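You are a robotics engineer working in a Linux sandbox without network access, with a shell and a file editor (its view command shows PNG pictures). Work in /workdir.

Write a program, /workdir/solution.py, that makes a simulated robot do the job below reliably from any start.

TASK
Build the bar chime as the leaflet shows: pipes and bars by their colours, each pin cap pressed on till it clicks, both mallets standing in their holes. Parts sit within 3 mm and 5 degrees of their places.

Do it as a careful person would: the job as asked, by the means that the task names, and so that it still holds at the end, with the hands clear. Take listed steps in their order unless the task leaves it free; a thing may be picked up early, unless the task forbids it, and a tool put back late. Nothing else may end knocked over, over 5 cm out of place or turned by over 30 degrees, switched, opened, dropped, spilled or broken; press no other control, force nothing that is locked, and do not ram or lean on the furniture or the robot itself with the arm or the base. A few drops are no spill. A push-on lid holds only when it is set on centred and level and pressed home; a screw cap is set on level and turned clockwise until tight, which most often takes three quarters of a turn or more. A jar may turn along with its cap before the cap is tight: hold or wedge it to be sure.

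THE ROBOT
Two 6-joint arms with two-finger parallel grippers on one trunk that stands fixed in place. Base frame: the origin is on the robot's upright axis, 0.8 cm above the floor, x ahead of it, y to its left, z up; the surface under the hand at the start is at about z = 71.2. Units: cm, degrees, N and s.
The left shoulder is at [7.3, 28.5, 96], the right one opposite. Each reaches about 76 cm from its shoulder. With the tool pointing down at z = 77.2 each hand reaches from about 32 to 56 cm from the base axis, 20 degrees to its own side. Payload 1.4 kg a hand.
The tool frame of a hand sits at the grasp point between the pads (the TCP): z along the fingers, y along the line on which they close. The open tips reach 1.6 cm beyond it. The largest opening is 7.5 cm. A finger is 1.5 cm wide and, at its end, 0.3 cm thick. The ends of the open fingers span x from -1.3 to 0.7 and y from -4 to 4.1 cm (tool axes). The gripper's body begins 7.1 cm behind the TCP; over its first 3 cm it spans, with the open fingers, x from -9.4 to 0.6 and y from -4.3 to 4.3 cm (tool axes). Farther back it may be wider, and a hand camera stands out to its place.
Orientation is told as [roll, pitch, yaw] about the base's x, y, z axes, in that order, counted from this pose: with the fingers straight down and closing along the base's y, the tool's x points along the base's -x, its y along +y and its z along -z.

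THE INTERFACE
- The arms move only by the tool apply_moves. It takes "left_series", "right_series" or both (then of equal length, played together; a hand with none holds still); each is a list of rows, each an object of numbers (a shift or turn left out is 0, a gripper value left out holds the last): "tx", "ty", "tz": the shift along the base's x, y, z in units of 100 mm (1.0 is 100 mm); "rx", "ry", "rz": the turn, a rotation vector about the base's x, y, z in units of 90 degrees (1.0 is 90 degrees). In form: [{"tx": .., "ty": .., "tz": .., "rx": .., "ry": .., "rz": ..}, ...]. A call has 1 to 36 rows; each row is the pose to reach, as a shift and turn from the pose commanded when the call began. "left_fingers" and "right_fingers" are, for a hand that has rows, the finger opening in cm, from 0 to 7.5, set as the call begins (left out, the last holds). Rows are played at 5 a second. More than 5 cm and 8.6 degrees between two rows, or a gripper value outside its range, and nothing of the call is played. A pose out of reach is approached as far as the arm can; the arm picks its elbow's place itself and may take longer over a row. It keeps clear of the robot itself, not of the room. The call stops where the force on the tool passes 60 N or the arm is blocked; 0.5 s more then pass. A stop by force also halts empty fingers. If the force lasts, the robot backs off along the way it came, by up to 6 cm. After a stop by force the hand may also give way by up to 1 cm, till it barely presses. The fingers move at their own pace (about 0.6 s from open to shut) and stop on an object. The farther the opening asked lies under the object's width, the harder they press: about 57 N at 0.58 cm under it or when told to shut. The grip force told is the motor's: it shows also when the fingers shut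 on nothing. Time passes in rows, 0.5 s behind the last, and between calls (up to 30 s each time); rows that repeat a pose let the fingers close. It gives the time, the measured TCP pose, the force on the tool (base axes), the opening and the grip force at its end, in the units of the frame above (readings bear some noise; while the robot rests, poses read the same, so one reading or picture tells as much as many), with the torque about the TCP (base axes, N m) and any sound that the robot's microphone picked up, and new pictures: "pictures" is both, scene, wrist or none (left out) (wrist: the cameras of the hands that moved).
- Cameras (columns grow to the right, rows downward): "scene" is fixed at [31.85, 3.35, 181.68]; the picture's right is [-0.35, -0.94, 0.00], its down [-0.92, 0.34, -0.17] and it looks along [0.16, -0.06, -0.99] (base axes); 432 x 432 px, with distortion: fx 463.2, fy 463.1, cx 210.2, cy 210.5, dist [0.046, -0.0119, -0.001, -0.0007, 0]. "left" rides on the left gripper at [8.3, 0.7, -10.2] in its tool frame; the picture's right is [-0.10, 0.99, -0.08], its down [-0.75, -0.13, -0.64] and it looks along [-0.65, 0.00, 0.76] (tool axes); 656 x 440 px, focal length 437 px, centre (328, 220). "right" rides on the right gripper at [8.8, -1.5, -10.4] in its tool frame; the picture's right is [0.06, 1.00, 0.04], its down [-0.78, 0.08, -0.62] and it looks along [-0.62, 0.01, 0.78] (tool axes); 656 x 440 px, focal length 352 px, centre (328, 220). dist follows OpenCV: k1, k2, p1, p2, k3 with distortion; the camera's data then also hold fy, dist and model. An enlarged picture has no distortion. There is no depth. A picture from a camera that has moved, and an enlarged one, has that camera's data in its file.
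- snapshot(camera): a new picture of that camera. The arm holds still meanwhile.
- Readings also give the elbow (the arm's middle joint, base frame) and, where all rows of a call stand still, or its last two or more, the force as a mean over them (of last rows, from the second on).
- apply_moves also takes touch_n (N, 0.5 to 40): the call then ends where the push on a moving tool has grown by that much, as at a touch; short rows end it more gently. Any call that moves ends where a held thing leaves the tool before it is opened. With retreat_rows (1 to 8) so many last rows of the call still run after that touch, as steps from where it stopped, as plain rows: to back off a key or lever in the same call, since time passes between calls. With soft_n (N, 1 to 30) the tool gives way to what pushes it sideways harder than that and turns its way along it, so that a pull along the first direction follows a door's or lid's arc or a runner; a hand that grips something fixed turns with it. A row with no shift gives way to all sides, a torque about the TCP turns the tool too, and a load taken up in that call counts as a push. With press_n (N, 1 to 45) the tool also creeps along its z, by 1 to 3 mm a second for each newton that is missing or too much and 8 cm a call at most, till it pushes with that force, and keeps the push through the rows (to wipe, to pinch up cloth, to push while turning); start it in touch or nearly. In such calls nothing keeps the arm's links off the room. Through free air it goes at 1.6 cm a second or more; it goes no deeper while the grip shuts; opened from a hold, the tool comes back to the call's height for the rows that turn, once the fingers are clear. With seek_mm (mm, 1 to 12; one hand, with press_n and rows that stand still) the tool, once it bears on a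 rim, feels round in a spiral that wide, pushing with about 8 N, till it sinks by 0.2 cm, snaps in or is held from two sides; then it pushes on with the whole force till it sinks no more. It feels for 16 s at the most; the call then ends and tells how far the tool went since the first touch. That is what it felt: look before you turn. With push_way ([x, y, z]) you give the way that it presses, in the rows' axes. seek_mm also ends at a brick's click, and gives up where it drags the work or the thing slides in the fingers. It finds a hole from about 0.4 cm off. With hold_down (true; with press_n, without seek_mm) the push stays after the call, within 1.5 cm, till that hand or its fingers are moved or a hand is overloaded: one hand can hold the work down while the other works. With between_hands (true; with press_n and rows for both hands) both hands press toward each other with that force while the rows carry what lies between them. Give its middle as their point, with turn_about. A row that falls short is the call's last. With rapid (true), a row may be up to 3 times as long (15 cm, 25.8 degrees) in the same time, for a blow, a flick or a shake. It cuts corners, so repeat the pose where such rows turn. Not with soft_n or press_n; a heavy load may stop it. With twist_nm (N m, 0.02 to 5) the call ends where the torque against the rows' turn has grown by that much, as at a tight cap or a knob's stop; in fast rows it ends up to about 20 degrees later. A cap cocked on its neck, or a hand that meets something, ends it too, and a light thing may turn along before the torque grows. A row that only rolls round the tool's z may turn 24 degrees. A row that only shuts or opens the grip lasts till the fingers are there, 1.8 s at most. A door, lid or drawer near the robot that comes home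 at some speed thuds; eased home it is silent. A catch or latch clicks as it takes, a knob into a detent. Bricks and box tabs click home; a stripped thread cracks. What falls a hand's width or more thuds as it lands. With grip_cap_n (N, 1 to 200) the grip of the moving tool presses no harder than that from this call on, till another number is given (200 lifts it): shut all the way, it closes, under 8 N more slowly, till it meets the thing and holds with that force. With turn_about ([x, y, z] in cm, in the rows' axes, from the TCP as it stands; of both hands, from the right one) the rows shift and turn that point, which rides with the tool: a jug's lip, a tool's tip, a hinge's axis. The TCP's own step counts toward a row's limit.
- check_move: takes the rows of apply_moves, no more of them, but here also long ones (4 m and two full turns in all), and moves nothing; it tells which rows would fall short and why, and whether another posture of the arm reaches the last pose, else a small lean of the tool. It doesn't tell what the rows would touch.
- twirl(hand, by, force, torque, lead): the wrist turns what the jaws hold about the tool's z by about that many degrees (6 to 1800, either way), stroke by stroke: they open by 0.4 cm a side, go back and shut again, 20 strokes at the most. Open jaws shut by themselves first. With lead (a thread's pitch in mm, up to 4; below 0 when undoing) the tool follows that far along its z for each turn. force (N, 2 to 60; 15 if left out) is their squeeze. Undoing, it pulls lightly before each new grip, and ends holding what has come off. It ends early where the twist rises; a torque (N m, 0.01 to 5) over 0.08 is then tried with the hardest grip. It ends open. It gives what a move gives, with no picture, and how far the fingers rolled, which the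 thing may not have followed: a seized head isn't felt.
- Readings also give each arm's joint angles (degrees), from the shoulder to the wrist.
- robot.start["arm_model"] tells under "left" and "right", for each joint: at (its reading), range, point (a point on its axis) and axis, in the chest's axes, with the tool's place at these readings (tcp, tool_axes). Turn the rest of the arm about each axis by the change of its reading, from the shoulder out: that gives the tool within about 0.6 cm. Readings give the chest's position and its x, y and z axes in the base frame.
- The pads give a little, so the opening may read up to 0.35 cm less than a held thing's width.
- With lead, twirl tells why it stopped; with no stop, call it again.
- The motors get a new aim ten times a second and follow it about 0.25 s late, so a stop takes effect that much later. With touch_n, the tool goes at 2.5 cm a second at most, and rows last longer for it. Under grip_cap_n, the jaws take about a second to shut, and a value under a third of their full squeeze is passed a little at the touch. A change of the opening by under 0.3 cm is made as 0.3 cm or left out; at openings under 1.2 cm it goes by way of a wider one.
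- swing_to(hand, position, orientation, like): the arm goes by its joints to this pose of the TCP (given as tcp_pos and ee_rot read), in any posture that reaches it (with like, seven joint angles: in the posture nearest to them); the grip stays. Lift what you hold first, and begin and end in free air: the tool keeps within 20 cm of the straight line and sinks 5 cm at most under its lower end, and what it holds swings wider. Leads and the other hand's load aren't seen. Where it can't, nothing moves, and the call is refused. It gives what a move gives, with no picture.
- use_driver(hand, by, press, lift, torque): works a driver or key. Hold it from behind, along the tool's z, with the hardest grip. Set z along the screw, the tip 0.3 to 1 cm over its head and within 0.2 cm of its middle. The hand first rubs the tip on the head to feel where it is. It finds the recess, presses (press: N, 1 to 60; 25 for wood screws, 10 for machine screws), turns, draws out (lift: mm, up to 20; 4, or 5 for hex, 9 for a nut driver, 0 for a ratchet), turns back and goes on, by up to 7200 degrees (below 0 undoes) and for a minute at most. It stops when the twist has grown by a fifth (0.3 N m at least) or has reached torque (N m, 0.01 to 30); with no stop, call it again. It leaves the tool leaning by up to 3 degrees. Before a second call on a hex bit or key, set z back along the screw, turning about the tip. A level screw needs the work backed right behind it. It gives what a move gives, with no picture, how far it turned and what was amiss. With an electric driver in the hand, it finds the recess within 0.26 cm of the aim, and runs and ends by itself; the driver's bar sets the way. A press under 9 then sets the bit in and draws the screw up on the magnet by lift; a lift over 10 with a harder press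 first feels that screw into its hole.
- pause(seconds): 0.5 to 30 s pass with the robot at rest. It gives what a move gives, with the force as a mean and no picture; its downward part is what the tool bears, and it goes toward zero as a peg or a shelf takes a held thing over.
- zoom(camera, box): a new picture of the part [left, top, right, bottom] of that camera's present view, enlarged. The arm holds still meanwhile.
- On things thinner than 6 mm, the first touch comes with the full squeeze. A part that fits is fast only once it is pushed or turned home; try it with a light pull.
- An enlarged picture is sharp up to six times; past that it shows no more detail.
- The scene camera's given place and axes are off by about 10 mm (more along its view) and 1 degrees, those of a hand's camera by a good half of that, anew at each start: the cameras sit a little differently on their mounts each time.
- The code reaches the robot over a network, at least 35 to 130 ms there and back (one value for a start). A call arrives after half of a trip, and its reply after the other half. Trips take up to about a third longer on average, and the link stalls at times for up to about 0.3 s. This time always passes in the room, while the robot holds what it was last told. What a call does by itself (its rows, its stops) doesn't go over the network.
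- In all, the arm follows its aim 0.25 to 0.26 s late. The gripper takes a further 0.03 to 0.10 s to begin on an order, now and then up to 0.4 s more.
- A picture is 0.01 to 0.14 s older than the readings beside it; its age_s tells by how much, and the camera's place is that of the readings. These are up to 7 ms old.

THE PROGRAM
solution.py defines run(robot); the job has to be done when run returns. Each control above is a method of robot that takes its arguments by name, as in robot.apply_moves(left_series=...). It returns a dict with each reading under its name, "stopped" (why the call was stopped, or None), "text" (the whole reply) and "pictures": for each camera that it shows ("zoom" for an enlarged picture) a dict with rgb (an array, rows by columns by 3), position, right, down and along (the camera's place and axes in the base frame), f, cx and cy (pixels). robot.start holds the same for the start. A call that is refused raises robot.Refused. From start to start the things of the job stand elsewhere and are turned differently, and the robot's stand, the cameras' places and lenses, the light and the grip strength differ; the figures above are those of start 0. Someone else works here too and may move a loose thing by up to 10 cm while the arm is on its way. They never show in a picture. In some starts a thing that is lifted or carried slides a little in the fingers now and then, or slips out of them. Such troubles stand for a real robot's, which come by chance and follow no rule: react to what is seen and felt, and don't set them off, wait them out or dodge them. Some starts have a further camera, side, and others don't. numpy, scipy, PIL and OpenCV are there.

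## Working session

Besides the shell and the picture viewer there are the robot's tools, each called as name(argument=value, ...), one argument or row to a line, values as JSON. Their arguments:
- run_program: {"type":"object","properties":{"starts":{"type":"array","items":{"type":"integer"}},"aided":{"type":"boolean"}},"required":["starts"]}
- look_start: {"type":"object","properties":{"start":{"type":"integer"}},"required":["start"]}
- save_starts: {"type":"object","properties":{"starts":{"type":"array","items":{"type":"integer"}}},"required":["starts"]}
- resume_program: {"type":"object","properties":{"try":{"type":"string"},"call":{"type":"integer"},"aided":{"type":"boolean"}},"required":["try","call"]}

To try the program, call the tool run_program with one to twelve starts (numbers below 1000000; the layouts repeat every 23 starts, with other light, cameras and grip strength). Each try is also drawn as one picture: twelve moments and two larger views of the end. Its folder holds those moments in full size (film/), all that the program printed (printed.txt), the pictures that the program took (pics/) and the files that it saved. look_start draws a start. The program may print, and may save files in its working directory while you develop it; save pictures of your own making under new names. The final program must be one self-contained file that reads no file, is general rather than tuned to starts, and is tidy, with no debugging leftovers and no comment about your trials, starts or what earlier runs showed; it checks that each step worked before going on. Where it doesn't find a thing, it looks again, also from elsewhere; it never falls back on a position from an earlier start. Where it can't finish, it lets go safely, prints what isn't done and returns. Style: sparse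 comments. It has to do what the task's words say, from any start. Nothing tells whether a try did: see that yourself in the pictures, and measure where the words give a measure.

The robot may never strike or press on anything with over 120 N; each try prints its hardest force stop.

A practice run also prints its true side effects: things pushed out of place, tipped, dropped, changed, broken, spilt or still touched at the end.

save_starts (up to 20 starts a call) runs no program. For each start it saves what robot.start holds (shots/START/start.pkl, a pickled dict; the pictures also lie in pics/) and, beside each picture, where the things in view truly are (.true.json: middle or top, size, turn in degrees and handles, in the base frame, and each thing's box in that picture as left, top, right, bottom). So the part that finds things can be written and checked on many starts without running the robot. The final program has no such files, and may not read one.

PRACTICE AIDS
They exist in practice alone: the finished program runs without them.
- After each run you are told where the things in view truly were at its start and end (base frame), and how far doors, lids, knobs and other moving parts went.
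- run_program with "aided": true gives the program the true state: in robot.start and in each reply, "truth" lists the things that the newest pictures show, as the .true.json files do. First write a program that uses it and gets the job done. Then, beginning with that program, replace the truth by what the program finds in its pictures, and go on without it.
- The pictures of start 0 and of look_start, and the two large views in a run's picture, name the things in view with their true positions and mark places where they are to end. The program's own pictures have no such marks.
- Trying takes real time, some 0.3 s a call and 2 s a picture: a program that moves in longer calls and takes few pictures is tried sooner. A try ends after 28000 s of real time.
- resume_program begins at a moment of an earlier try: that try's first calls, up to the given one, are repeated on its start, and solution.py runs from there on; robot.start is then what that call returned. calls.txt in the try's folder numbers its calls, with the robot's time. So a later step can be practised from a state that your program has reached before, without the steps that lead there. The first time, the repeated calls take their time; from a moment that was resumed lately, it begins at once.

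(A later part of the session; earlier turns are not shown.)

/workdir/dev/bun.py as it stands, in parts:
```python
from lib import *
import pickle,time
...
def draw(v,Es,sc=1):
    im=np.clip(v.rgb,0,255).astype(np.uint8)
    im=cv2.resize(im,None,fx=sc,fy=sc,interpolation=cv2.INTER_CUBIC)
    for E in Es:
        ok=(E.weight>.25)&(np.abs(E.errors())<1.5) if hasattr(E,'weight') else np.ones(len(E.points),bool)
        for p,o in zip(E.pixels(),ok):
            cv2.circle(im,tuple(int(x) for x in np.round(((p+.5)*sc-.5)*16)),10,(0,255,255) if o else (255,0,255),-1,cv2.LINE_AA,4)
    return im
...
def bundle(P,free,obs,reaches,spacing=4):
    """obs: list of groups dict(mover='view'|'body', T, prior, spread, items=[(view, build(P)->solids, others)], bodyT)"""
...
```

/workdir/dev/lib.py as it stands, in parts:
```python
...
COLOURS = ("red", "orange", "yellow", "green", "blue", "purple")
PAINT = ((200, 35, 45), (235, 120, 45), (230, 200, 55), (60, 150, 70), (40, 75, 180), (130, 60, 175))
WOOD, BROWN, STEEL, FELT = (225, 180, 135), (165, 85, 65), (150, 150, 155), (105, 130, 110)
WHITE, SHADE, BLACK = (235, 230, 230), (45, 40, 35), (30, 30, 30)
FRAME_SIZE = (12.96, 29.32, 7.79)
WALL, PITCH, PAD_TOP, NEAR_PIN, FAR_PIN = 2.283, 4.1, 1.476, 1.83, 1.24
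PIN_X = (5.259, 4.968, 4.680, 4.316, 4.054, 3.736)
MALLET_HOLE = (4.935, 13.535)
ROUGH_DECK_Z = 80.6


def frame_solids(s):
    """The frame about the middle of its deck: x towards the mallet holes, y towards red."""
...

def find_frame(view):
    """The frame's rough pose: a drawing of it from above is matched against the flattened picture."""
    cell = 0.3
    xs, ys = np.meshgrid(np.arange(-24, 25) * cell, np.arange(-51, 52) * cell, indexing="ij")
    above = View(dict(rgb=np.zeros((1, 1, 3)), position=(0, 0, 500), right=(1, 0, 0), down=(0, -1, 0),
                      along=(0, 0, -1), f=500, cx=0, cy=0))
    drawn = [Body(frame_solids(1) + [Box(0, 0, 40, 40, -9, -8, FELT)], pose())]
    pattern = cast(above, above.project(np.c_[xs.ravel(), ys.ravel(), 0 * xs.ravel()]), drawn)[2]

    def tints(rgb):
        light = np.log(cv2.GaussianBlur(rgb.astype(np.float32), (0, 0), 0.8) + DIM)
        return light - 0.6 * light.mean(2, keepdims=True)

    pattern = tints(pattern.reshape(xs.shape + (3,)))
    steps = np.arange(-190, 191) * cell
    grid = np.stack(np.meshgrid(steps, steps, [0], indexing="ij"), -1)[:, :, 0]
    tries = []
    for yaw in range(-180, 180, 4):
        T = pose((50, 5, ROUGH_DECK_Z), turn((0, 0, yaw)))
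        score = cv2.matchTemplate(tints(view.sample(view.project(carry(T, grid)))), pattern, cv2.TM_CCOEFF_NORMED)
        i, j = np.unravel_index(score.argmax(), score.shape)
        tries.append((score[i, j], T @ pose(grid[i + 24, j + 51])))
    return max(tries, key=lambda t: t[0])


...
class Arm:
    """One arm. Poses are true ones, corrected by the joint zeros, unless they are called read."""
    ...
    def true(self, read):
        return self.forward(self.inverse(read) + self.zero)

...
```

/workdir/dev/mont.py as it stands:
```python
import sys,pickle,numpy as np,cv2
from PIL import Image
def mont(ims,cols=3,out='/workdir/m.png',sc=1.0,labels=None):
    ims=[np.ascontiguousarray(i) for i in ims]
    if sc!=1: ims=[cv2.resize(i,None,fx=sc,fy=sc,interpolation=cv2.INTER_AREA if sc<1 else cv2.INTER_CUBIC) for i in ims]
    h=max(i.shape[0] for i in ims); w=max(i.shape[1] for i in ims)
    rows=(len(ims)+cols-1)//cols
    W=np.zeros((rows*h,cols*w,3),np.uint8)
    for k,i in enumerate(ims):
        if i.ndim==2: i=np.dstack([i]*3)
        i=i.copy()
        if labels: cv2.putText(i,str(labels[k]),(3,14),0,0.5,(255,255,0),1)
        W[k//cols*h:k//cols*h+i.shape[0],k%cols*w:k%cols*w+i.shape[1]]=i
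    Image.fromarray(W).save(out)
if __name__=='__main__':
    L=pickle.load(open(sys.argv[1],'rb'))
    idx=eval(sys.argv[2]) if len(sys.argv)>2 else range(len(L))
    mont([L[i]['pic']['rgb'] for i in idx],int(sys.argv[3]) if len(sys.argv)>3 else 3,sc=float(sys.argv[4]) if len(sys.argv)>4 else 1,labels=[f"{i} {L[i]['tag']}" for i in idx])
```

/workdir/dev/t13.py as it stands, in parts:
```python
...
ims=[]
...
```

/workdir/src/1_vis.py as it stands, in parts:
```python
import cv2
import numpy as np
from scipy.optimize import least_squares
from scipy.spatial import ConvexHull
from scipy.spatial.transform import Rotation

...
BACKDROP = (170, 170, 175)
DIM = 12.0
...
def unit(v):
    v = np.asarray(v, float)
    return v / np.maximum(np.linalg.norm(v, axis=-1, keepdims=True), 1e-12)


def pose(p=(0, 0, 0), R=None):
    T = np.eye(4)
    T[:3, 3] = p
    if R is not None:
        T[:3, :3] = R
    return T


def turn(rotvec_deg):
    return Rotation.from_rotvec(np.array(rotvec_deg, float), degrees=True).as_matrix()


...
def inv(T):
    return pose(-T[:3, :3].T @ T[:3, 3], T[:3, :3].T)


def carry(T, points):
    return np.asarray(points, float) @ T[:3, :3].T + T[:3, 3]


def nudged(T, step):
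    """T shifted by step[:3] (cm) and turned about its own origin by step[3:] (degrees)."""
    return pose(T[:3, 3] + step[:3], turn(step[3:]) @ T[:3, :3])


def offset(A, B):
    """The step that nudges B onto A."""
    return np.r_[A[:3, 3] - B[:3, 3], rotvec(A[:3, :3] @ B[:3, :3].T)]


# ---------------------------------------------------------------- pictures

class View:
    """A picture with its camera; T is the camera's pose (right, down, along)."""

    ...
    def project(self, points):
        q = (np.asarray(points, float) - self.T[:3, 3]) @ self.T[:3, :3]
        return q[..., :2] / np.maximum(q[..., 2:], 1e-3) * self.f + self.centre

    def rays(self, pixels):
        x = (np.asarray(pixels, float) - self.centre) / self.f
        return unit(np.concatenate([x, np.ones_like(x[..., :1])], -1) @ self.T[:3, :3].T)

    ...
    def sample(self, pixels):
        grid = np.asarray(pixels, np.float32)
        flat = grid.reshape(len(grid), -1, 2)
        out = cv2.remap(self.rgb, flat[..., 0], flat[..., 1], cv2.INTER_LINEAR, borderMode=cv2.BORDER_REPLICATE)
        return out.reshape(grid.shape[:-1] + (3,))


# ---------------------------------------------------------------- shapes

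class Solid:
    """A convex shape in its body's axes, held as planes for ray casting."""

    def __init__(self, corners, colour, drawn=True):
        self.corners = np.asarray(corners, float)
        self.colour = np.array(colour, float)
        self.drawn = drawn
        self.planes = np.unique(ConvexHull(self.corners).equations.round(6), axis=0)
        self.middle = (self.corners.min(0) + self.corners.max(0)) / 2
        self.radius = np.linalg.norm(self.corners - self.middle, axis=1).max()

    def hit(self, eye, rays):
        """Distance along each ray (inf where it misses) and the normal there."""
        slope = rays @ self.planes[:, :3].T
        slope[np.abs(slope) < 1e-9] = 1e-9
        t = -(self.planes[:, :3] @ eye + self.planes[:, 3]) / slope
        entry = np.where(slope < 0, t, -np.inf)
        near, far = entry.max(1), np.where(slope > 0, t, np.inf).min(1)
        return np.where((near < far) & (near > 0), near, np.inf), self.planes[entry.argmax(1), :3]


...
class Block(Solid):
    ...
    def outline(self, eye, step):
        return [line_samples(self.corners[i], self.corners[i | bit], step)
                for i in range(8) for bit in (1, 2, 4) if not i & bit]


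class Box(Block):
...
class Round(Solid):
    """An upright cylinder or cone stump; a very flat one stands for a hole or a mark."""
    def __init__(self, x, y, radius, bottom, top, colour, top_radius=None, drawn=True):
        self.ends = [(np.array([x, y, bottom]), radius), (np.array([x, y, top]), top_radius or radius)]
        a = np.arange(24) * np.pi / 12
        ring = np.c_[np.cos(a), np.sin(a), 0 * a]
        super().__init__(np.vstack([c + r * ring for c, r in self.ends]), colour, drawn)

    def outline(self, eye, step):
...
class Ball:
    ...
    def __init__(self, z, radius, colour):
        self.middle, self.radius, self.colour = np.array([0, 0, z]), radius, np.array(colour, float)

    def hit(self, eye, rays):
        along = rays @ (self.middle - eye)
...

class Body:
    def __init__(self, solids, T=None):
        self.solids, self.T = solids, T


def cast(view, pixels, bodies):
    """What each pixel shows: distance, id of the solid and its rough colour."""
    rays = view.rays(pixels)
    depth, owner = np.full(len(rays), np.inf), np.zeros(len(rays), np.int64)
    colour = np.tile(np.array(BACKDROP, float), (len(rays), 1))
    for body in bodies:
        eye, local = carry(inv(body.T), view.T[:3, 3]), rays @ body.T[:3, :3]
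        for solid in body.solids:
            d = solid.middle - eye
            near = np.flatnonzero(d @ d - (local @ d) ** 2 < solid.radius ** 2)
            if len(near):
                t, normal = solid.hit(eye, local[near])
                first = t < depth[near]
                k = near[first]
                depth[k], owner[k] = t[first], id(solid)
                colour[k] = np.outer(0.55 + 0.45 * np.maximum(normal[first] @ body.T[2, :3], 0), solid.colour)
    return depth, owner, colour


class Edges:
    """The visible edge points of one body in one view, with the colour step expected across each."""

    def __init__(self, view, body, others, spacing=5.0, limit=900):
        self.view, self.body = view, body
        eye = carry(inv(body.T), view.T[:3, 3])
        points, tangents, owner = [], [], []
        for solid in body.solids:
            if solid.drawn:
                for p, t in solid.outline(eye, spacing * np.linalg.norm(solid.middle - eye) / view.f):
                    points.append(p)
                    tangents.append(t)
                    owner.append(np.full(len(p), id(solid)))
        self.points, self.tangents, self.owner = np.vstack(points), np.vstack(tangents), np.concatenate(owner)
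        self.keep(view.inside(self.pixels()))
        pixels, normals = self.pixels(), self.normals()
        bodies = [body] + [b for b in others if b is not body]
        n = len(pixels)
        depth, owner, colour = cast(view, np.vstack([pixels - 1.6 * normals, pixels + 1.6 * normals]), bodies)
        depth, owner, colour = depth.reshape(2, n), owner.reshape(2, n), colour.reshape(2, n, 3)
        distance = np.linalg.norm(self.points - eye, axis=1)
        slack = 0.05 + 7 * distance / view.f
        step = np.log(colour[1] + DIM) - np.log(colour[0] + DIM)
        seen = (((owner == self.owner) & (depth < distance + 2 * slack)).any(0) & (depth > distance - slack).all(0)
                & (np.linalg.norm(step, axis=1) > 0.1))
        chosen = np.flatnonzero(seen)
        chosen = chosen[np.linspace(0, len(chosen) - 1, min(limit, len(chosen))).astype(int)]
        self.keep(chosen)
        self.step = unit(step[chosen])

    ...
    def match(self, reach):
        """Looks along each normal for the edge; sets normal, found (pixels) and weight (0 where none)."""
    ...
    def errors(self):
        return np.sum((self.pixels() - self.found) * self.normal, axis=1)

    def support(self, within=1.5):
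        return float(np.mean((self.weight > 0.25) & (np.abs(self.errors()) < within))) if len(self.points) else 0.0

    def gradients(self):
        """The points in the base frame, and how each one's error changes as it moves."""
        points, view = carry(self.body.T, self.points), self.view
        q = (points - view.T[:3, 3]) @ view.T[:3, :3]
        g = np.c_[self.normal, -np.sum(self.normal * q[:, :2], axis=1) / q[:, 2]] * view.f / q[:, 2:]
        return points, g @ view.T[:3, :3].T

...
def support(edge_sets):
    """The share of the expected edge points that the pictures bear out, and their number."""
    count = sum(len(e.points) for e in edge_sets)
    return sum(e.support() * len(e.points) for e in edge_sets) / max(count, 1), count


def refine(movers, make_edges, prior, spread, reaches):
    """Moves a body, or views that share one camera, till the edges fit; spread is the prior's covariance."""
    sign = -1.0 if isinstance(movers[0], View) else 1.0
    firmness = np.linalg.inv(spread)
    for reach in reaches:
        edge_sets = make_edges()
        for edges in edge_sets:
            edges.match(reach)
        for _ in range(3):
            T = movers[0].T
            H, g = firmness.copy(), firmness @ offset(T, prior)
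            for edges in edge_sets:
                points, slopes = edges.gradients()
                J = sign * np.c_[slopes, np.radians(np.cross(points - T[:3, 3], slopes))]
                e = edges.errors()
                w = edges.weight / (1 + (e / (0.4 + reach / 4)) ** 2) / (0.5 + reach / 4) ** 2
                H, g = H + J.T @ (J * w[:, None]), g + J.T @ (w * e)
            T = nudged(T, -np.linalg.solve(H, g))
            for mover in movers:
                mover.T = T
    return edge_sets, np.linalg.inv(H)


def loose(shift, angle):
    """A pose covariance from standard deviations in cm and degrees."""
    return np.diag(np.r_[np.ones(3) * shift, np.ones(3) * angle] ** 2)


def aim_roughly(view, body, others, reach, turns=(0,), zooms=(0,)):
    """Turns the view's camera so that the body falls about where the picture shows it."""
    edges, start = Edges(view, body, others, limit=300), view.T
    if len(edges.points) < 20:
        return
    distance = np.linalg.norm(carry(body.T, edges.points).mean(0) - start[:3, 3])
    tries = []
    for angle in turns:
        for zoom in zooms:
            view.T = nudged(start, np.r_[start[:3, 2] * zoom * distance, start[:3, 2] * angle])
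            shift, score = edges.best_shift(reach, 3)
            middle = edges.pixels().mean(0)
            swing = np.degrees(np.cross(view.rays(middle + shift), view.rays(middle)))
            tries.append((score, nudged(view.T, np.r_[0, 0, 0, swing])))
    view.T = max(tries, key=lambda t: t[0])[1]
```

View /workdir/m.png

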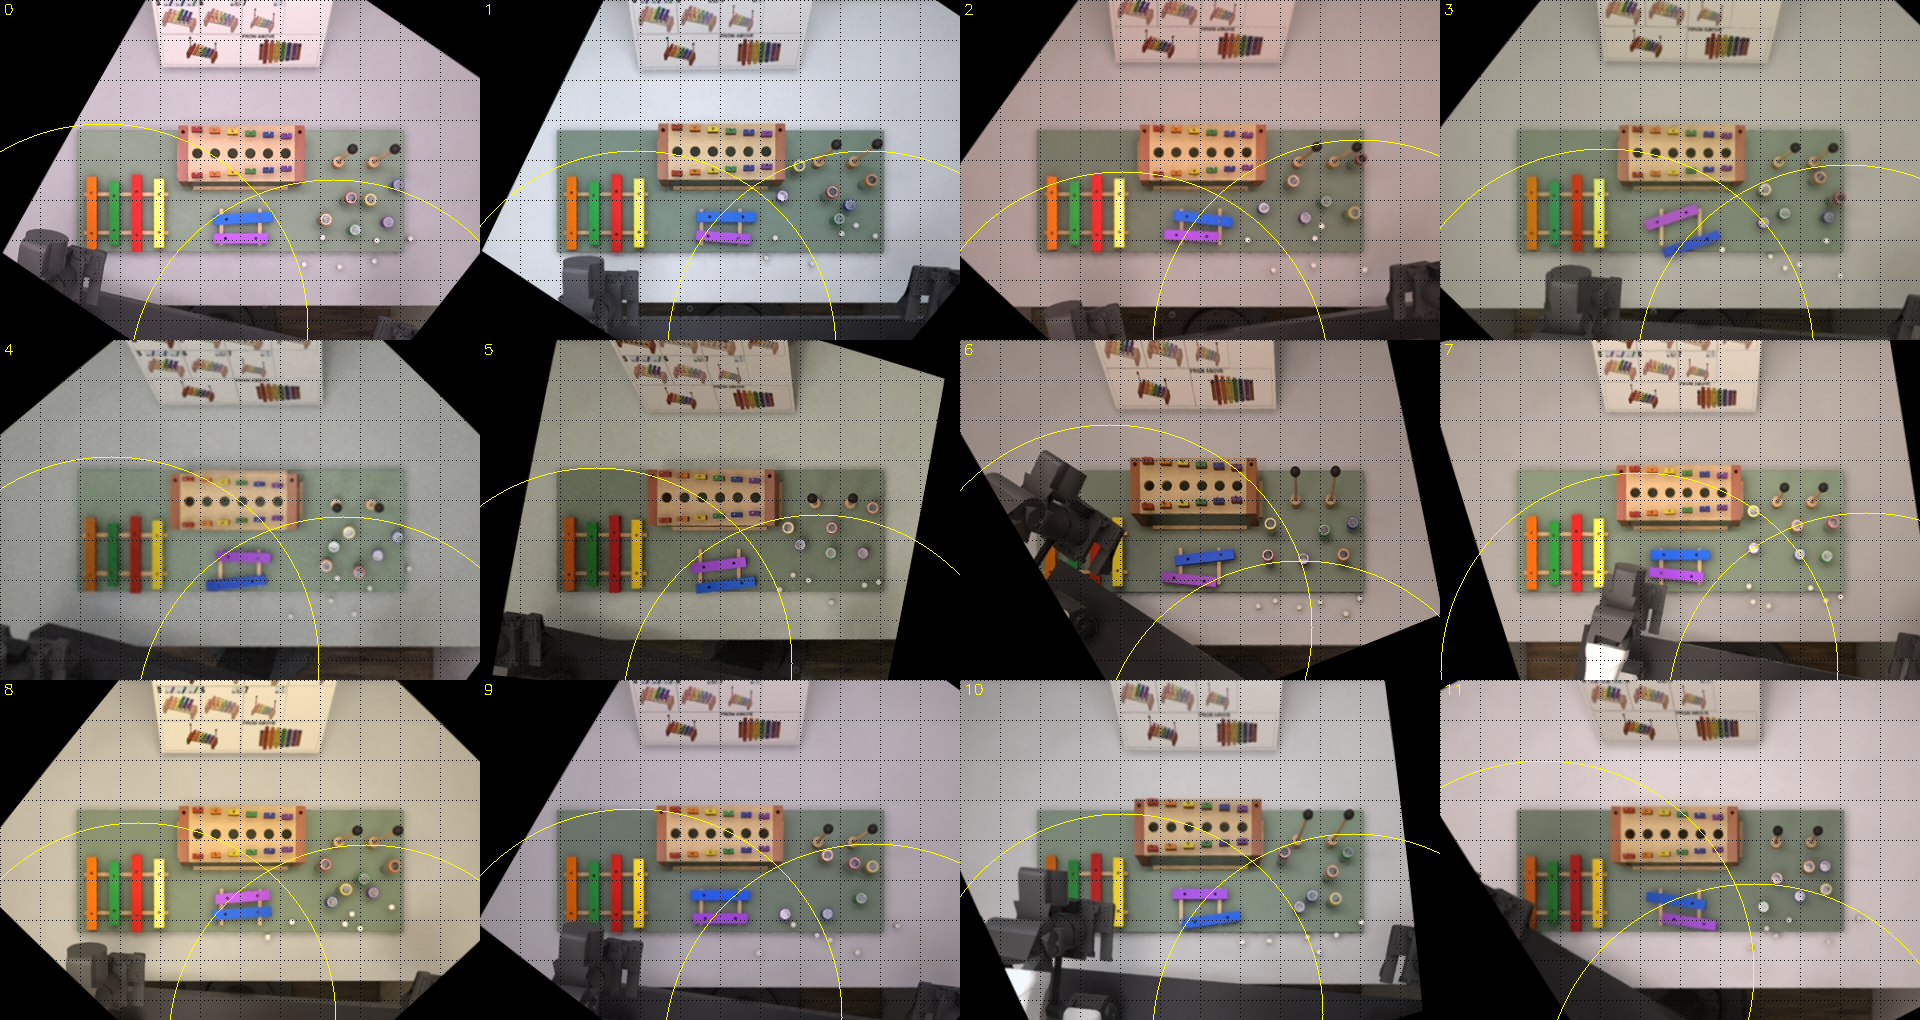

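```bash
cd /workdir
ls runs/007_start6 runs/007_start6/film; python - <<'E'
import pickle,numpy as np
for i in range(12):
    s=pickle.load(open(f'/workdir/shots/{i}/start.pkl','rb'))
    print(i,{k:(p['rgb'].shape[:2],round(p['f'])) for k,p in s['pictures'].items()},np.round(s['pictures']['scene']['position']),np.round(s['pictures']['side']['position']) if 'side' in s['pictures'] else '')
print(s['arm_model']['left']['range'],s['arm_model']['left']['point'][:2])
E
```

```text
runs/007_start6:
calls.txt
film
film.png
log.pkl
pics
printed.txt
solution.py

runs/007_start6/film:
00_0s.png
01_4s.png
02_10s.png
03_17s.png
04_24s.png
05_29s.png
06_35s.png
07_40s.png
08_48s.png
09_53s.png
10_59s.png
11_62s.png
0 {'scene': ((432, 432), 463), 'right': ((440, 656), 352), 'left': ((440, 656), 437)} [ 32.   3. 182.] 
1 {'scene': ((432, 432), 408), 'right': ((440, 656), 399), 'left': ((440, 656), 399)} [ 27.  11. 180.] 
2 {'scene': ((432, 432), 385), 'right': ((440, 656), 419), 'left': ((440, 656), 415), 'side': ((488, 656), 514)} [ 32.  13. 183.] [ 91.  49. 162.]
3 {'scene': ((432, 432), 372), 'right': ((440, 656), 348), 'left': ((440, 656), 408)} [ 30.  18. 182.] 
4 {'scene': ((432, 432), 371), 'right': ((440, 656), 419), 'left': ((440, 656), 400), 'side': ((488, 656), 598)} [ 64. -11. 179.] [ 15.  15. 212.]
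5 {'scene': ((432, 432), 474), 'right': ((440, 656), 366), 'left': ((440, 656), 437), 'side': ((488, 656), 598)} [ 54. -25. 180.] [ 11.  14. 213.]
6 {'scene': ((432, 432), 543), 'right': ((440, 656), 361), 'left': ((440, 656), 396), 'side': ((488, 656), 616)} [ 19. -19. 190.] [-15.  20. 223.]
7 {'scene': ((432, 432), 548), 'right': ((440, 656), 418), 'left': ((440, 656), 411), 'side': ((488, 656), 462)} [ 19.  13. 217.] [ 14.  71. 167.]
8 {'scene': ((432, 432), 420), 'right': ((440, 656), 402), 'left': ((440, 656), 376)} [ 33.  11. 181.] 
9 {'scene': ((432, 432), 408), 'right': ((440, 656), 430), 'left': ((440, 656), 353)} [ 31.  10. 182.] 
10 {'scene': ((432, 432), 415), 'right': ((440, 656), 350), 'left': ((440, 656), 366), 'side': ((488, 656), 479)} [ 12.   2. 177.] [ 71.  67. 159.]
11 {'scene': ((432, 432), 389), 'right': ((440, 656), 369), 'left': ((440, 656), 404), 'side': ((488, 656), 453)} [ 44. -11. 180.] [ 31.  63. 164.]
[[-148.0, 173.0], [-88.0, 118.0], [0.0, 0.0], [2.0, 175.0], [-88.0, 88.0], [2.0, 178.0], [-118.0, 118.0]] [[6.0, 30.0, -4.09], [7.5, 28.68, 0.0]]
```

View /workdir/runs/007_start6/film.png

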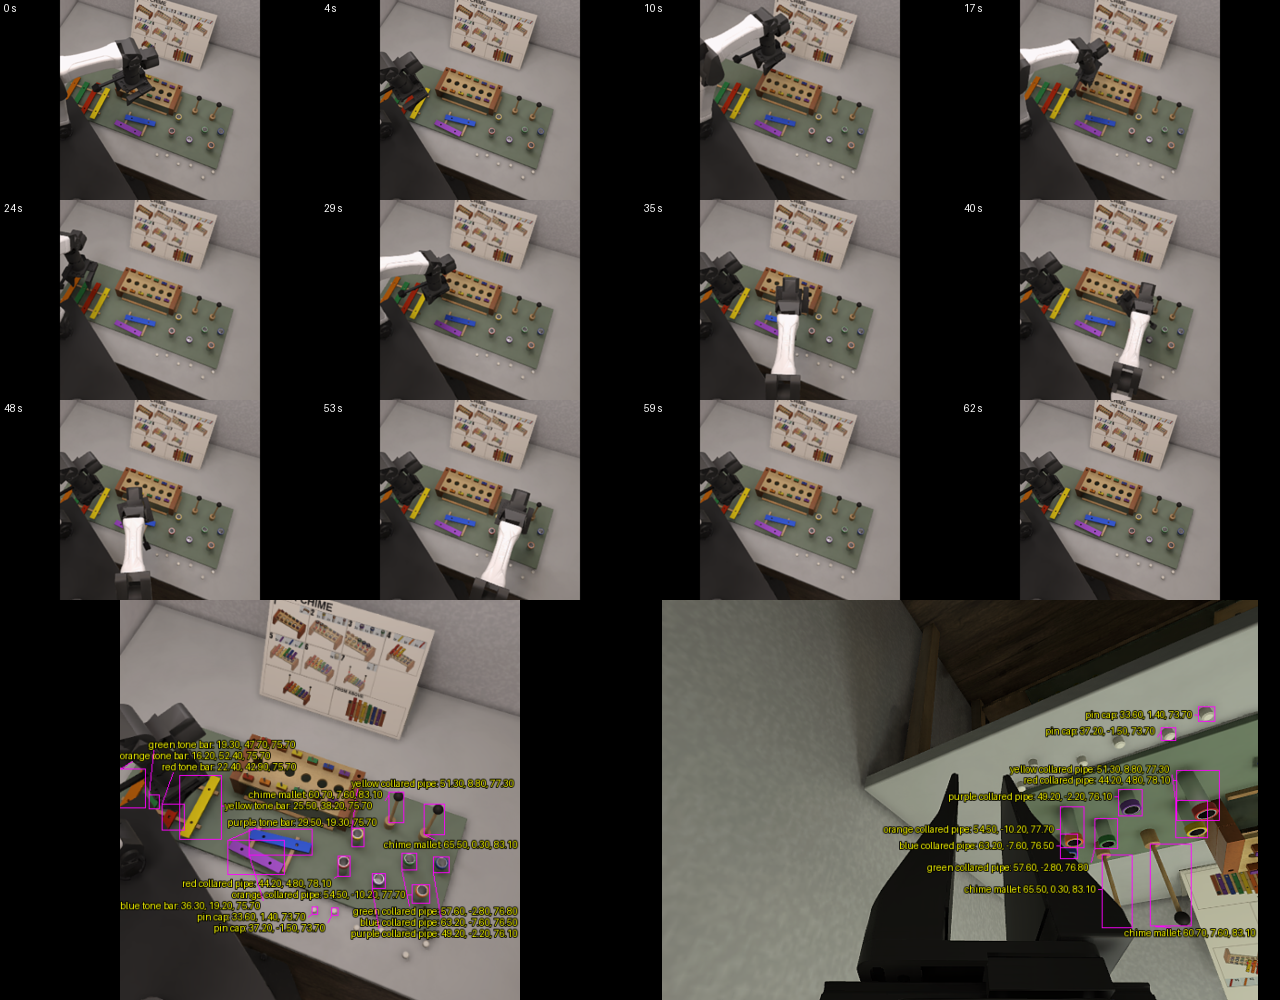

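```bash
cd /workdir && python - <<'E'
import re
p='src/1_vis.py'; t=open(p).read()
t=t.replace('''        self.radius = np.linalg.norm(self.corners - self.middle, axis=1).max()

''','''        self.radius = np.linalg.norm(self.corners - self.middle, axis=1).max()

    def faces(self, eye, points):
        """Which points of its surface are not hidden by the shape itself."""
        front = self.planes[self.planes[:, :3] @ eye + self.planes[:, 3] > 0]
        return (points @ front[:, :3].T + front[:, 3] > -0.04).any(1)

''')
t=t.replace('''    def hit(self, eye, rays):
        along = rays''','''    def faces(self, eye, points):
        return np.ones(len(points), bool)

    def hit(self, eye, rays):
        along = rays''')
t=t.replace('''                for p, t in solid.outline(eye, spacing * np.linalg.norm(solid.middle - eye) / view.f):
                    points.append(p)
                    tangents.append(t)
                    owner.append(np.full(len(p), id(solid)))
''','''                p, t = map(np.vstack, zip(*solid.outline(eye, spacing * np.linalg.norm(solid.middle - eye) / view.f)))
                front = solid.faces(eye, p)
                points.append(p[front])
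                tangents.append(t[front])
                owner.append(np.full(front.sum(), id(solid)))
''')
t=t.replace('''        seen = (((owner == self.owner) & (depth < distance + 2 * slack)).any(0) & (depth > distance - slack).all(0)
                & (np.linalg.norm(step, axis=1) > 0.1))
        chosen = np.flatnonzero(seen)
''','''        own = owner == self.owner
        chosen = np.flatnonzero(own.any(0) & (own | (depth > distance - slack)).all(0)
                                & (np.linalg.norm(step, axis=1) > 0.1))
''')
open(p,'w').write(t)
E
cat src/*.py > dev/lib.py; cd dev; python t13.py; cat > t15.py <<'E'
from bun import *
OUT=pickle.load(open('cal7.pkl','rb')); SV=pickle.load(open('sv7.pkl','rb')); ims=[]
P=dict(mx=-7.7,ml=30.6,mw=81.6,r1=-8.5,r2=-18.3,ry=28.3,rl=20.6,rw=.8,rh=.9,fx=-16.7,fy=4.7,fl=9.5,sx=-.9,s1=-23.9,s2=-32.5,cx=7.2,cl=23,cy=15.3,cw=8,ct=.9,ch=.6)
def board(p,s):
    z=-7.79
    B=lambda x,y,l,w,h:Box(x*s,y*s,l*s,w*s,z*s,(z+h)*s,WOOD)
    return [Box(p['mx']*s,0,p['ml']*s,p['mw']*s,(z-1.33)*s,z*s,FELT)]+[B(p[k],p['ry'],p['rw'],p['rl'],p['rh']) for k in('r1','r2')]+[b for k in(1,-1) for b in(B(p['fx'],k*p['fy'],p['fl'],p['rw'],p['rh']),B(k*p['cx'],0,p['ct'],p['cl'],p['ch']),B(0,k*p['cy'],p['cw'],p['ct'],p['ch']))]+[Round(p['sx']*s,p[k]*s,1.295*s,z*s,(z+2.87)*s,WOOD) for k in('s1','s2')]+frame_solids(s)[:5]
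obs=[]
for i,o in OUT.items():
    L=pickle.load(open(f'../runs/007_start{i}/log.pkl','rb')); s=o['s']; v=View(L[0]['pic'])
    xs,ys=np.meshgrid(np.arange(40,-20,-.25),np.arange(60,-60,-.25),indexing='ij')
    im=(255*(v.sample(v.project(np.stack([xs,ys,0*xs+89.5],-1)))/255)**.5).astype(np.uint8); im[::40,::4]=0; im[::4,::40]=0
    if i in(1,4,7,10,6,11): ims.append(im)
    if i in(0,1,4,5,8,11):
        obs.append(dict(mover='view',T=SV[i],prior=SV[i],spread=loose(1,1),bodyT=o['F'],items=[(View(e['pic']),(board,s),[]) for e in L[1:7]]))
P=bundle(P,list(P),obs,(12,8,5,3,2))
print([support(G['E']) for G in obs])
mont(ims+[draw(obs[1]['items'][k][0],[obs[1]['E'][k]])[100:340] for k in(1,2,5)],3)
E
python t15.py
```

```text
pipe 0 58
rt=1.136(0.001) hc=1.106(0.004) rc=1.390(0.001) hr=0.017(0.002) rr=1.147(0.001) rb=1.004(0.001)
0.9134685326651218
pipe 1 93
rt=1.119(0.003) hc=1.082(0.011) rc=1.395(0.001) hr=0.005(0.007) rr=1.160(0.001) rb=0.997(0.001)
0.8648528483455051
cap 0 13
h=1.334(0.022) r=0.672(0.002) hc=0.232(0.011) rt=0.482(0.003)
0.9062908419891413
cap 1 20
h=1.256(1.567) r=0.668(0.007) hc=0.745(0.066) rt=0.572(0.007)
0.6367118487307738
bar 0 35
t=0.679(0.012) w=2.474(0.002) k=1.006(0.001) r=0.362(0.001)
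0.8778262298392748
bar 1 64
t=0.689(0.008) w=2.453(0.002) k=1.001(0.001) r=0.357(0.002)
0.8735800360608574
mallet 0 8
r=0.366(0.002) rb=1.090(1.826) rs=1.283(0.004) hs=2.869(0.019) rh=0.506(0.006)
0.8911483869026839
mallet 1 21
r=0.379(0.002) rb=1.074(0.002) rs=1.286(0.002) hs=2.898(0.020) rh=0.515(0.005)
0.9118645092395584
mx=-7.808(0.007) ml=30.869(0.011) mw=81.987(0.015) r1=-8.571(0.006) r2=-18.114(0.006) ry=28.436(0.010) rl=20.959(0.018) rw=0.899(0.003) rh=0.884(0.016) fx=-16.683(0.007) fy=4.773(0.002) fl=9.079(0.012) sx=-0.960(0.005) s1=-23.839(0.006) s2=-32.412(0.006) cx=7.011(0.004) cl=23.434(0.017) cy=15.233(0.004) cw=8.975(0.020) ct=0.889(0.004) ch=0.708(0.024)
[(0.785835453774385, 2358), (0.7653910149750416, 2404), (0.7309782608695652, 2208), (0.763335837716003, 2662), (0.8303993130098755, 2329), (0.8251300520208084, 2499)]
```

View /workdir/m.png

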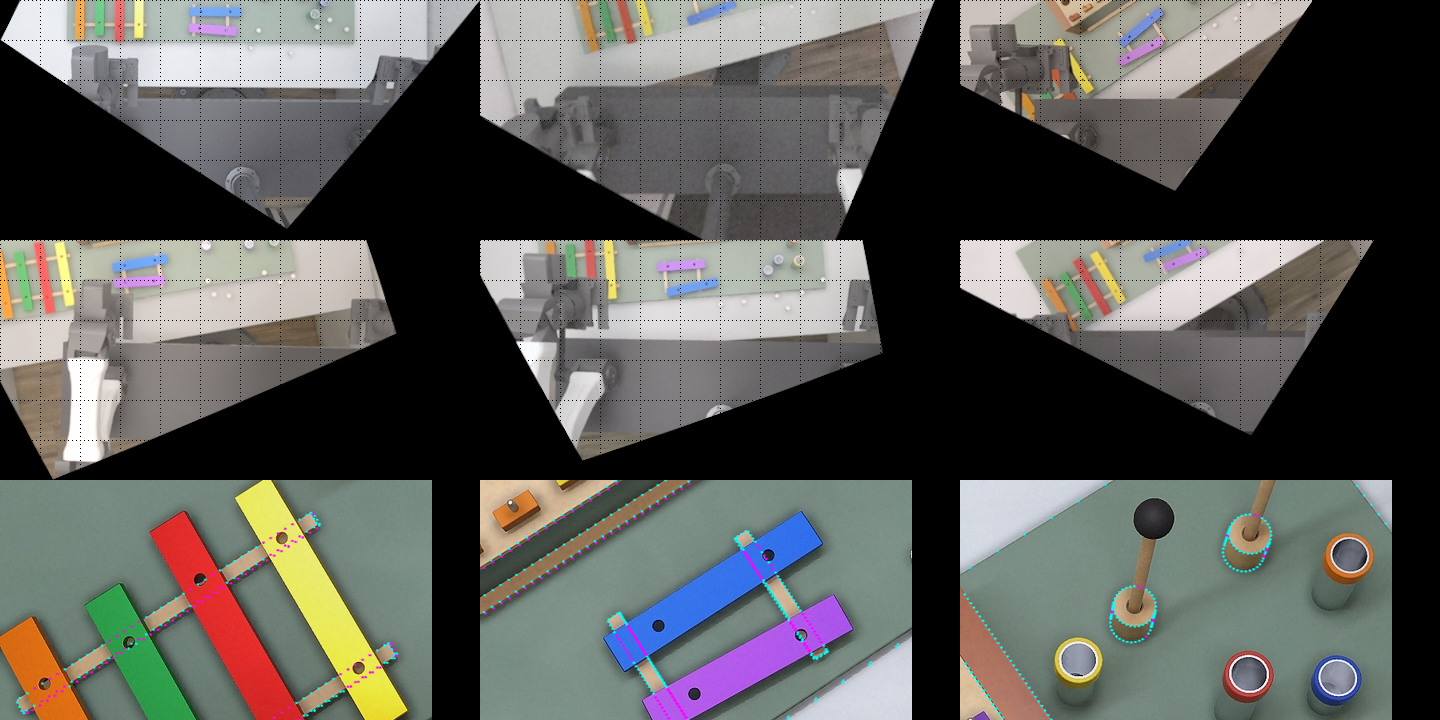

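```bash
cd /workdir
cd dev && cat > t16.py <<'E'
from bun import *
OUT=pickle.load(open('cal7.pkl','rb')); SV=pickle.load(open('sv7.pkl','rb')); R=[]
B=np.array([[1,-.5,-.5],[0,.866,-.866]])/1.2247
for i,o in OUT.items():
    L=pickle.load(open(f'../runs/007_start{i}/log.pkl','rb')); s=o['s']
    class Rb: start=pickle.load(open(f'../shots/{i}/start.pkl','rb'))
    for k in(1,7,15):
        e=L[k]; v=View(e['pic'])
        if k==1: v.T=SV[i]
        else:
            a=Arm(Rb,e['cam']); a.zero=o['zero'][a.side]; v.T=a.true(e['read'])@o['mount'][a.side]
        P=[[(-PIN_X[c],(2.5-c)*PITCH+d,PAD_TOP) for d in(-.8,-.7,.7,.8)]+[(PIN_X[c],(2.5-c)*PITCH+d,PAD_TOP) for d in(-.8,.8)] for c in range(6)]+[[(2.3,y,0) for y in range(-6,6,2)],[(x,13.5*k,0) for x in(-3,0,2) for k in(1,-1)]]
        px=v.project(carry(o['F'],np.array(P)*s)); c=np.median(v.sample(px),1); ch=np.log(c+DIM)@B.T
        R.append(np.r_[np.degrees(np.arctan2(ch[:,1],ch[:,0])),np.hypot(*ch.T)])
R=np.array(R)
for k in(slice(0,None,3),np.arange(36)%3>0): print(np.percentile(R[k],[0,50,100],axis=0))
ch=np.log(np.array(PAINT+(WOOD,BROWN))+DIM)@B.T; print(np.degrees(np.arctan2(ch[:,1],ch[:,0])),np.hypot(*ch.T))
p=L[0]['pic'];q=L[1]['pic']; print({k:v for k,v in p.items() if k!='rgb'},{k:v for k,v in q.items() if k!='rgb'},L[1]['box'])
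E
python t16.py
```

```text
[[  -7.09   27.43   50.55  120.97 -137.76  -84.58   22.63    5.76    0.81    0.83    0.93    0.42    0.57    0.48    0.24    0.37]
 [   8.73   37.74   54.93  131.61 -135.04  -74.31   36.91   19.91    0.97    1.05    1.1     0.49    0.69    0.56    0.35    0.5 ]
 [  16.56   40.69   56.85  148.11 -128.9   -66.32   41.09   27.76    1.13    1.31    1.48    0.56    0.8     0.64    0.45    0.64]]
[[  -3.79   27.84   50.24  112.52 -141.6   -90.4    30.29   15.2     0.27    0.7     0.79    0.39    0.09    0.39    0.23    0.44]
 [   8.36   35.08   53.72  129.84 -134.79  -75.61   37.65   24.28    0.9     0.98    1.11    0.5     0.67    0.53    0.39    0.65]
 [  18.44   43.85   59.72  143.47   25.46  -65.31   50.21   35.27    1.08    1.24    1.41    0.56    0.75    0.64    0.5     0.83]]
[  -6.76   34.8    54.62  128.59 -143.02  -76.27   33.91   15.59] [1.16 1.04 1.   0.62 0.93 0.69 0.34 0.61]
{'position': array([ 44.44, -10.89, 180.04]), 'right': array([ 0.85, -0.53,  0.  ]), 'down': array([-0.52, -0.84, -0.17]), 'along': array([ 0.09,  0.14, -0.99]), 'f': 389.3, 'cx': 207.0, 'cy': 224.1, 'fy': 389.3, 'dist': array([ 0.05, -0.04, -0.  , -0.  ,  0.  ]), 'model': 'radial', 'age_s': 0.041} {'position': array([ 44.44, -10.89, 180.04]), 'right': array([ 0.85, -0.53,  0.  ]), 'down': array([-0.52, -0.84, -0.17]), 'along': array([ 0.09,  0.14, -0.99]), 'f': 1232.0, 'cx': 348.1, 'cy': 343.8, 'age_s': 0.029} [ 97. 115. 233. 252.]
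```

```bash
cd /workdir && cp dev/lib.py dev/lib_old.py && sed -i 's/^from lib import/from lib_old import/' dev/bun.py && python - <<'E'
p='src/1_vis.py'; t=open(p).read()
t=t.replace('''import numpy as np
''','''import numpy as np
from scipy.linalg import block_diag
''')
t=t.replace('''from scipy.spatial.transform''','''from scipy.spatial.distance import cdist
from scipy.spatial.transform''')
t=t.replace('''

# ---------------------------------------------------------------- pictures
''','''

def raised(T, height):
    lifted = T.copy()
    lifted[..., 2, 3] += height
    return lifted


def swing(a, b):
    """The smallest turn (a rotation vector in degrees) from direction a to direction b."""
    axis = np.cross(a, b)
    return unit(axis + [1e-9, 0, 0]) * np.degrees(np.arctan2(np.linalg.norm(axis), np.dot(a, b)))


def spun(T, angle):
    return T @ pose(R=turn((0, 0, angle)))


# ---------------------------------------------------------------- pictures
''')
t=t.replace('''        return out.reshape(grid.shape[:-1] + (3,))
''','''        return out.reshape(grid.shape[:-1] + (3,))

    def sharpen(self, tiles):
        """Enlarges the picture and lays enlarged tiles into it, matched to its colours."""
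        gain = tiles[0].f / self.f
        coarse = cv2.resize(self.rgb, None, fx=gain, fy=gain, interpolation=cv2.INTER_LINEAR)
        self.rgb, self.f, self.centre = coarse.copy(), tiles[0].f, (self.centre + 0.5) * gain - 0.5
        self.size, self.slopes = np.array(coarse.shape[1::-1]), {}
        for tile in tiles:
            k = self.f / tile.f
            laid = cv2.warpAffine(np.dstack([tile.rgb, np.ones_like(tile.rgb[..., 0])]),
                                  np.c_[k * np.eye(2), self.centre - k * tile.centre], tuple(self.size))
            covered = laid[..., 3] > 0.99
            fine = laid[covered, :3]
            self.rgb[covered] = fine * (np.median(coarse[covered], 0) + 1) / (np.median(fine, 0) + 1)


def chroma(rgb):
    """Colour without brightness, as a complex number whose angle is the hue."""
    return np.log(np.asarray(rgb, np.float32) + DIM) @ (np.exp(2j * np.pi * np.arange(3) / 3) / 1.225)
''')
t=t.replace('''    """A convex shape in its body's axes, held as planes for ray casting."""

''','''    """A convex shape in its body's axes, held as planes for ray casting."""

    rounding = 0.0

''')
t=t.replace('''        self.radius = np.linalg.norm(self.corners - self.middle, axis=1).max()
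''','''        self.half = self.corners.max(0) - self.middle
        self.radius = np.linalg.norm(self.corners - self.middle, axis=1).max()
''')
t=t.replace('''top_radius or radius)]
''','''top_radius or radius)]
        self.rounding = radius
''')
t=t.replace('''np.array([0, 0, z]), radius, np.array(colour, float)
''','''np.array([0, 0, z]), radius, np.array(colour, float)
        self.half, self.rounding = np.full(3, radius), radius
''')
t=t.replace('''class Body:
    def __init__(self, solids, T=None):
        self.solids, self.T = solids, T
''','''class Body:
    def __init__(self, solids, T=None):
        self.solids, self.T = solids, T
        self.low = np.min([s.middle - s.half for s in solids], axis=0)
        self.high = np.max([s.middle + s.half for s in solids], axis=0)

    def gaps(self, centres, radii, most):
        """How far each of these spheres stays from the body, counted up to most."""
        local = carry(inv(self.T), centres.reshape(-1, 3))
        radii = np.broadcast_to(radii, centres.shape[:-1]).ravel()
        gaps, near = np.full(len(local), float(most)), np.arange(len(local))
        for k in (2, 1, 0):
            along = local[near, k]
            near = near[np.maximum(self.low[k] - along, along - self.high[k]) < radii[near] + most]
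        local, radii = local[near], radii[near]
        for solid in self.solids if len(near) else ():
            if solid.half[2] > 0.02:
                x, y, z = (np.abs(local - solid.middle) - solid.half).T
                level = beyond(x + solid.rounding, y + solid.rounding) - solid.rounding
                gaps[near] = np.minimum(gaps[near], beyond(level, z) - radii)
        return gaps.reshape(centres.shape[:-1])


def beyond(a, b):
    """The signed distance from a corner, given the distances from its two sides."""
    return np.where((a > 0) & (b > 0), np.sqrt(a * a + b * b), np.maximum(a, b))
''')
i=t.index('def refine('); j=t.index('def loose(')
t=t[:i]+'''class Unknown:
    """A pose to be fitted, shared by some bodies or views; spread is its covariance beforehand."""

    def __init__(self, things, spread):
        self.things, self.prior, self.firmness = things, things[0].T, np.linalg.inv(spread)

    @property
    def T(self):
        return self.things[0].T

    def put(self, T):
        for thing in self.things:
            thing.T = T

    def effect(self, edges, points, slopes):
        sign = (edges.body in self.things) - (edges.view in self.things)
        return sign * np.c_[slopes, np.radians(np.cross(points - self.T[:3, 3], slopes))]


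def refine(unknowns, make_edges, reaches):
    """Moves bodies and views till the edges fit; gives the last edges and the covariance."""
    firmness = block_diag(*[u.firmness for u in unknowns])
    for reach in reaches:
        edge_sets = make_edges()
        for edges in edge_sets:
            edges.match(reach)
        for _ in range(3):
            H, g = firmness, firmness @ np.concatenate([offset(u.T, u.prior) for u in unknowns])
            for edges in edge_sets:
                points, slopes = edges.gradients()
                J, e = np.hstack([u.effect(edges, points, slopes) for u in unknowns]), edges.errors()
                w = edges.weight / (1 + (e / (0.4 + reach / 4)) ** 2) / (0.5 + reach / 4) ** 2
                H, g = H + J.T @ (J * w[:, None]), g + J.T @ (w * e)
            for u, step in zip(unknowns, np.linalg.solve(H, -g).reshape(-1, 6)):
                u.put(nudged(u.T, step))
    return edge_sets, np.linalg.inv(H)


'''+t[j:]
t=t.replace('''            swing = np.degrees(np.cross(view.rays(middle + shift), view.rays(middle)))
            tries.append((score, nudged(view.T, np.r_[0, 0, 0, swing])))''','''            tries.append((score, nudged(view.T, np.r_[0, 0, 0, swing(view.rays(middle + shift), view.rays(middle))])))''')
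open(p,'w').write(t)

p='src/2_kit.py'; t=open(p).read()
t=t.replace('(200, 35, 45)','(200, 52, 42)').replace('(40, 75, 180)','(55, 80, 180)')
t=t.replace('''ROUGH_DECK_Z = 80.6
''','''MAT, RAIL, STAND = 1.33, 0.89, 2.87
STANDS = ((-0.96, -23.84), (-0.96, -32.41))
PIPE_HEIGHTS = (7.33, 6.47, 5.71, 4.76, 4.18, 3.43)
BAR_LENGTHS = (19.03, 18.01, 16.95, 15.61, 14.67, 13.52)
ROUGH_DECK_Z = 80.6
''')
t=t.replace('''def find_frame(''','''def board_solids(s):
    """The mat that holds the frame, with its cleats, rails and stands, in the frame's axes."""
    z = -FRAME_SIZE[2] * s
    strips = [(x, 28.44, 0.9, 20.96, RAIL) for x in (-8.57, -18.11)]
    for side in (1, -1):
        strips += [(-16.68, side * 4.77, 9.08, 0.9, RAIL), (side * 7.01, 0, 0.89, 23.43, 0.71),
                   (0, side * 15.23, 8.98, 0.89, 0.71)]
    return ([Box(-7.81 * s, 0, 30.87 * s, 81.99 * s, z - MAT * s, z, FELT)]
            + [Box(x * s, y * s, a * s, b * s, z, z + h * s, WOOD) for x, y, a, b, h in strips]
            + [Round(x * s, y * s, 1.29 * s, z, z + STAND * s, WOOD) for x, y in STANDS])


def room_solids(s):
    """The table, and the space kept free for the leaflet, in the frame's axes."""
    z = -(FRAME_SIZE[2] + MAT) * s
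    return [Box(0, 0, 200, 300, z - 20, z, BACKDROP, False), Box(35, 0, 30, 70, z, z + 45, WHITE, False)]


def find_frame(''')
t+='''

def beads(bottom, top, radius):
    """Spheres (x, y, z, radius) along the z axis."""
    return [(0, 0, z, radius) for z in np.linspace(bottom, top, int((top - bottom) / 0.8) + 2)]


class Part(Body):
    """A loose part about the point by which it is gripped; its z is up when it sits in its place.

    width: between the fingers; length: from the origin down to its lower end; bite: how far beyond the TCP
    the origin is held; seat: its place in the frame's axes; entry: how far it sinks from the first touch to there;
    rests: the ways it can lie, each with the origin's height; spins: the turns about z that change nothing.
    """

    spins = range(0, 360, 15)
    shifts = (0,)
    tilts = (-45, -35, -25, -12, 0, 10, 18, 25, 32, 39, 45, 52, 60, 70)
    colour = None

    def __init__(self, name, solids, spheres):
        super().__init__(solids)
        self.name, self.spheres, self.done = name, np.array(spheres), False

    def painted(self, rgb):
        """Where a picture has this part's paint."""
        ratio = chroma(rgb)[..., None] / chroma(PAINT)
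        off = np.abs(np.angle(ratio))
        return (off.argmin(-1) == self.colour) & (off[..., self.colour] < 0.45) & (abs(ratio[..., self.colour]) > 0.53)


def lying(lean, height, step):
    return [(turn((0, 0, yaw)) @ turn((0, lean, 0)), height) for yaw in range(0, 360, step)]


class Pipe(Part):
    bite = 0.8

    def __init__(self, i, s):
        half, self.length, self.width = 0.55 * s, (PIPE_HEIGHTS[i] - 0.55) * s, 2.76 * s
        solids = [Round(0, 0, 1.14 * s, -self.length, -half, (95, 100, 95)),
                  Round(0, 0, 1.39 * s, -half, half, PAINT[i])]
        for z in (half, -self.length):
            solids += [Round(0, 0, 1.145 * s, z - 0.005, z + 0.005, WHITE),
                       Round(0, 0, s, z - 0.01, z + 0.01, (80, 80, 85))]
        super().__init__(COLOURS[i] + " pipe", solids, beads(1.1 - self.length, -0.5, 1.4 * s))
        self.colour, self.seat, self.entry = i, pose((0, (2.5 - i) * PITCH * s, half)), self.length - half
        self.rests = [(np.eye(3), self.length), (turn((180, 0, 0)), half)] + lying(90 - 14 / self.entry, 1.42 * s, 15)


class Bar(Part):
    bite = 1.1
    spins = (0, 180)
    shifts = (0, -2, 2, -3.5, 3.5)
    tilts = (-25, -12, 0, 10, 18, 25, 32, 39)

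    def __init__(self, i, s):
        self.length, self.width, self.span = 0.38 * s, 2.465 * s, BAR_LENGTHS[i] * s
        solids = [Box(0, 0, self.span, self.width, -self.length, self.length, PAINT[i])]
        solids += [Round(x * PIN_X[i] * s, 0, 0.36 * s, self.length - 0.005, self.length + 0.005, SHADE)
                   for x in (1, -1)]
        spheres = [(x * (self.span / 2 - 0.3), y * s, 0, self.length)
                   for x in np.linspace(-1, 1, 19) for y in (-0.9, 0, 0.9)]
        super().__init__(COLOURS[i] + " bar", solids, spheres)
        self.colour, self.entry = i, NEAR_PIN * s
        self.seat = pose((0, (2.5 - i) * PITCH * s, PAD_TOP * s + self.length))
        self.rests = lying(0, self.length, 4)[:45]


class Cap(Part):
    bite = 1.15

    def __init__(self, s):
        self.length, self.width = 0.9 * s, 1.335 * s
        solids = [Round(0, 0, 0.668 * s, -self.length, 0.21 * s, WHITE),
                  Round(0, 0, 0.668 * s, 0.21 * s, 0.435 * s, WHITE, 0.482 * s),
                  Round(0, 0, 0.24 * s, -self.length - 0.005, -self.length + 0.005, SHADE)]
        super().__init__("pin cap", solids, [(0, 0, -0.23 * s, 0.7 * s)])
        self.seat, self.entry = None, (NEAR_PIN - 0.76) * s
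        self.rests = [(np.eye(3), self.length), (turn((180, 0, 0)), 0.435 * s)] + lying(90, 0.668 * s, 20)


class Mallet(Part):
    bite = 0.5
    tilts = (-25, -12, 0, 10, 20, 30, 40, 50, 60, 70, 80, 90)

    def __init__(self, s):
        self.length, self.width = 16.1 * s, 2.17 * s
        solids = [Round(0, 0, 0.37 * s, -self.length, -1.02 * s, (215, 160, 105)), Ball(0, 1.08 * s, BLACK)]
        super().__init__("mallet", solids, beads(0.4 - self.length, -1, 0.45 * s) + [(0, 0, 0, 1.08 * s)])
        self.seat, self.entry = None, STAND * s
        self.rests = lying(87.5, 1.08 * s, 4)
'''
open(p,'w').write(t)
E
```

```text
(no output)
```

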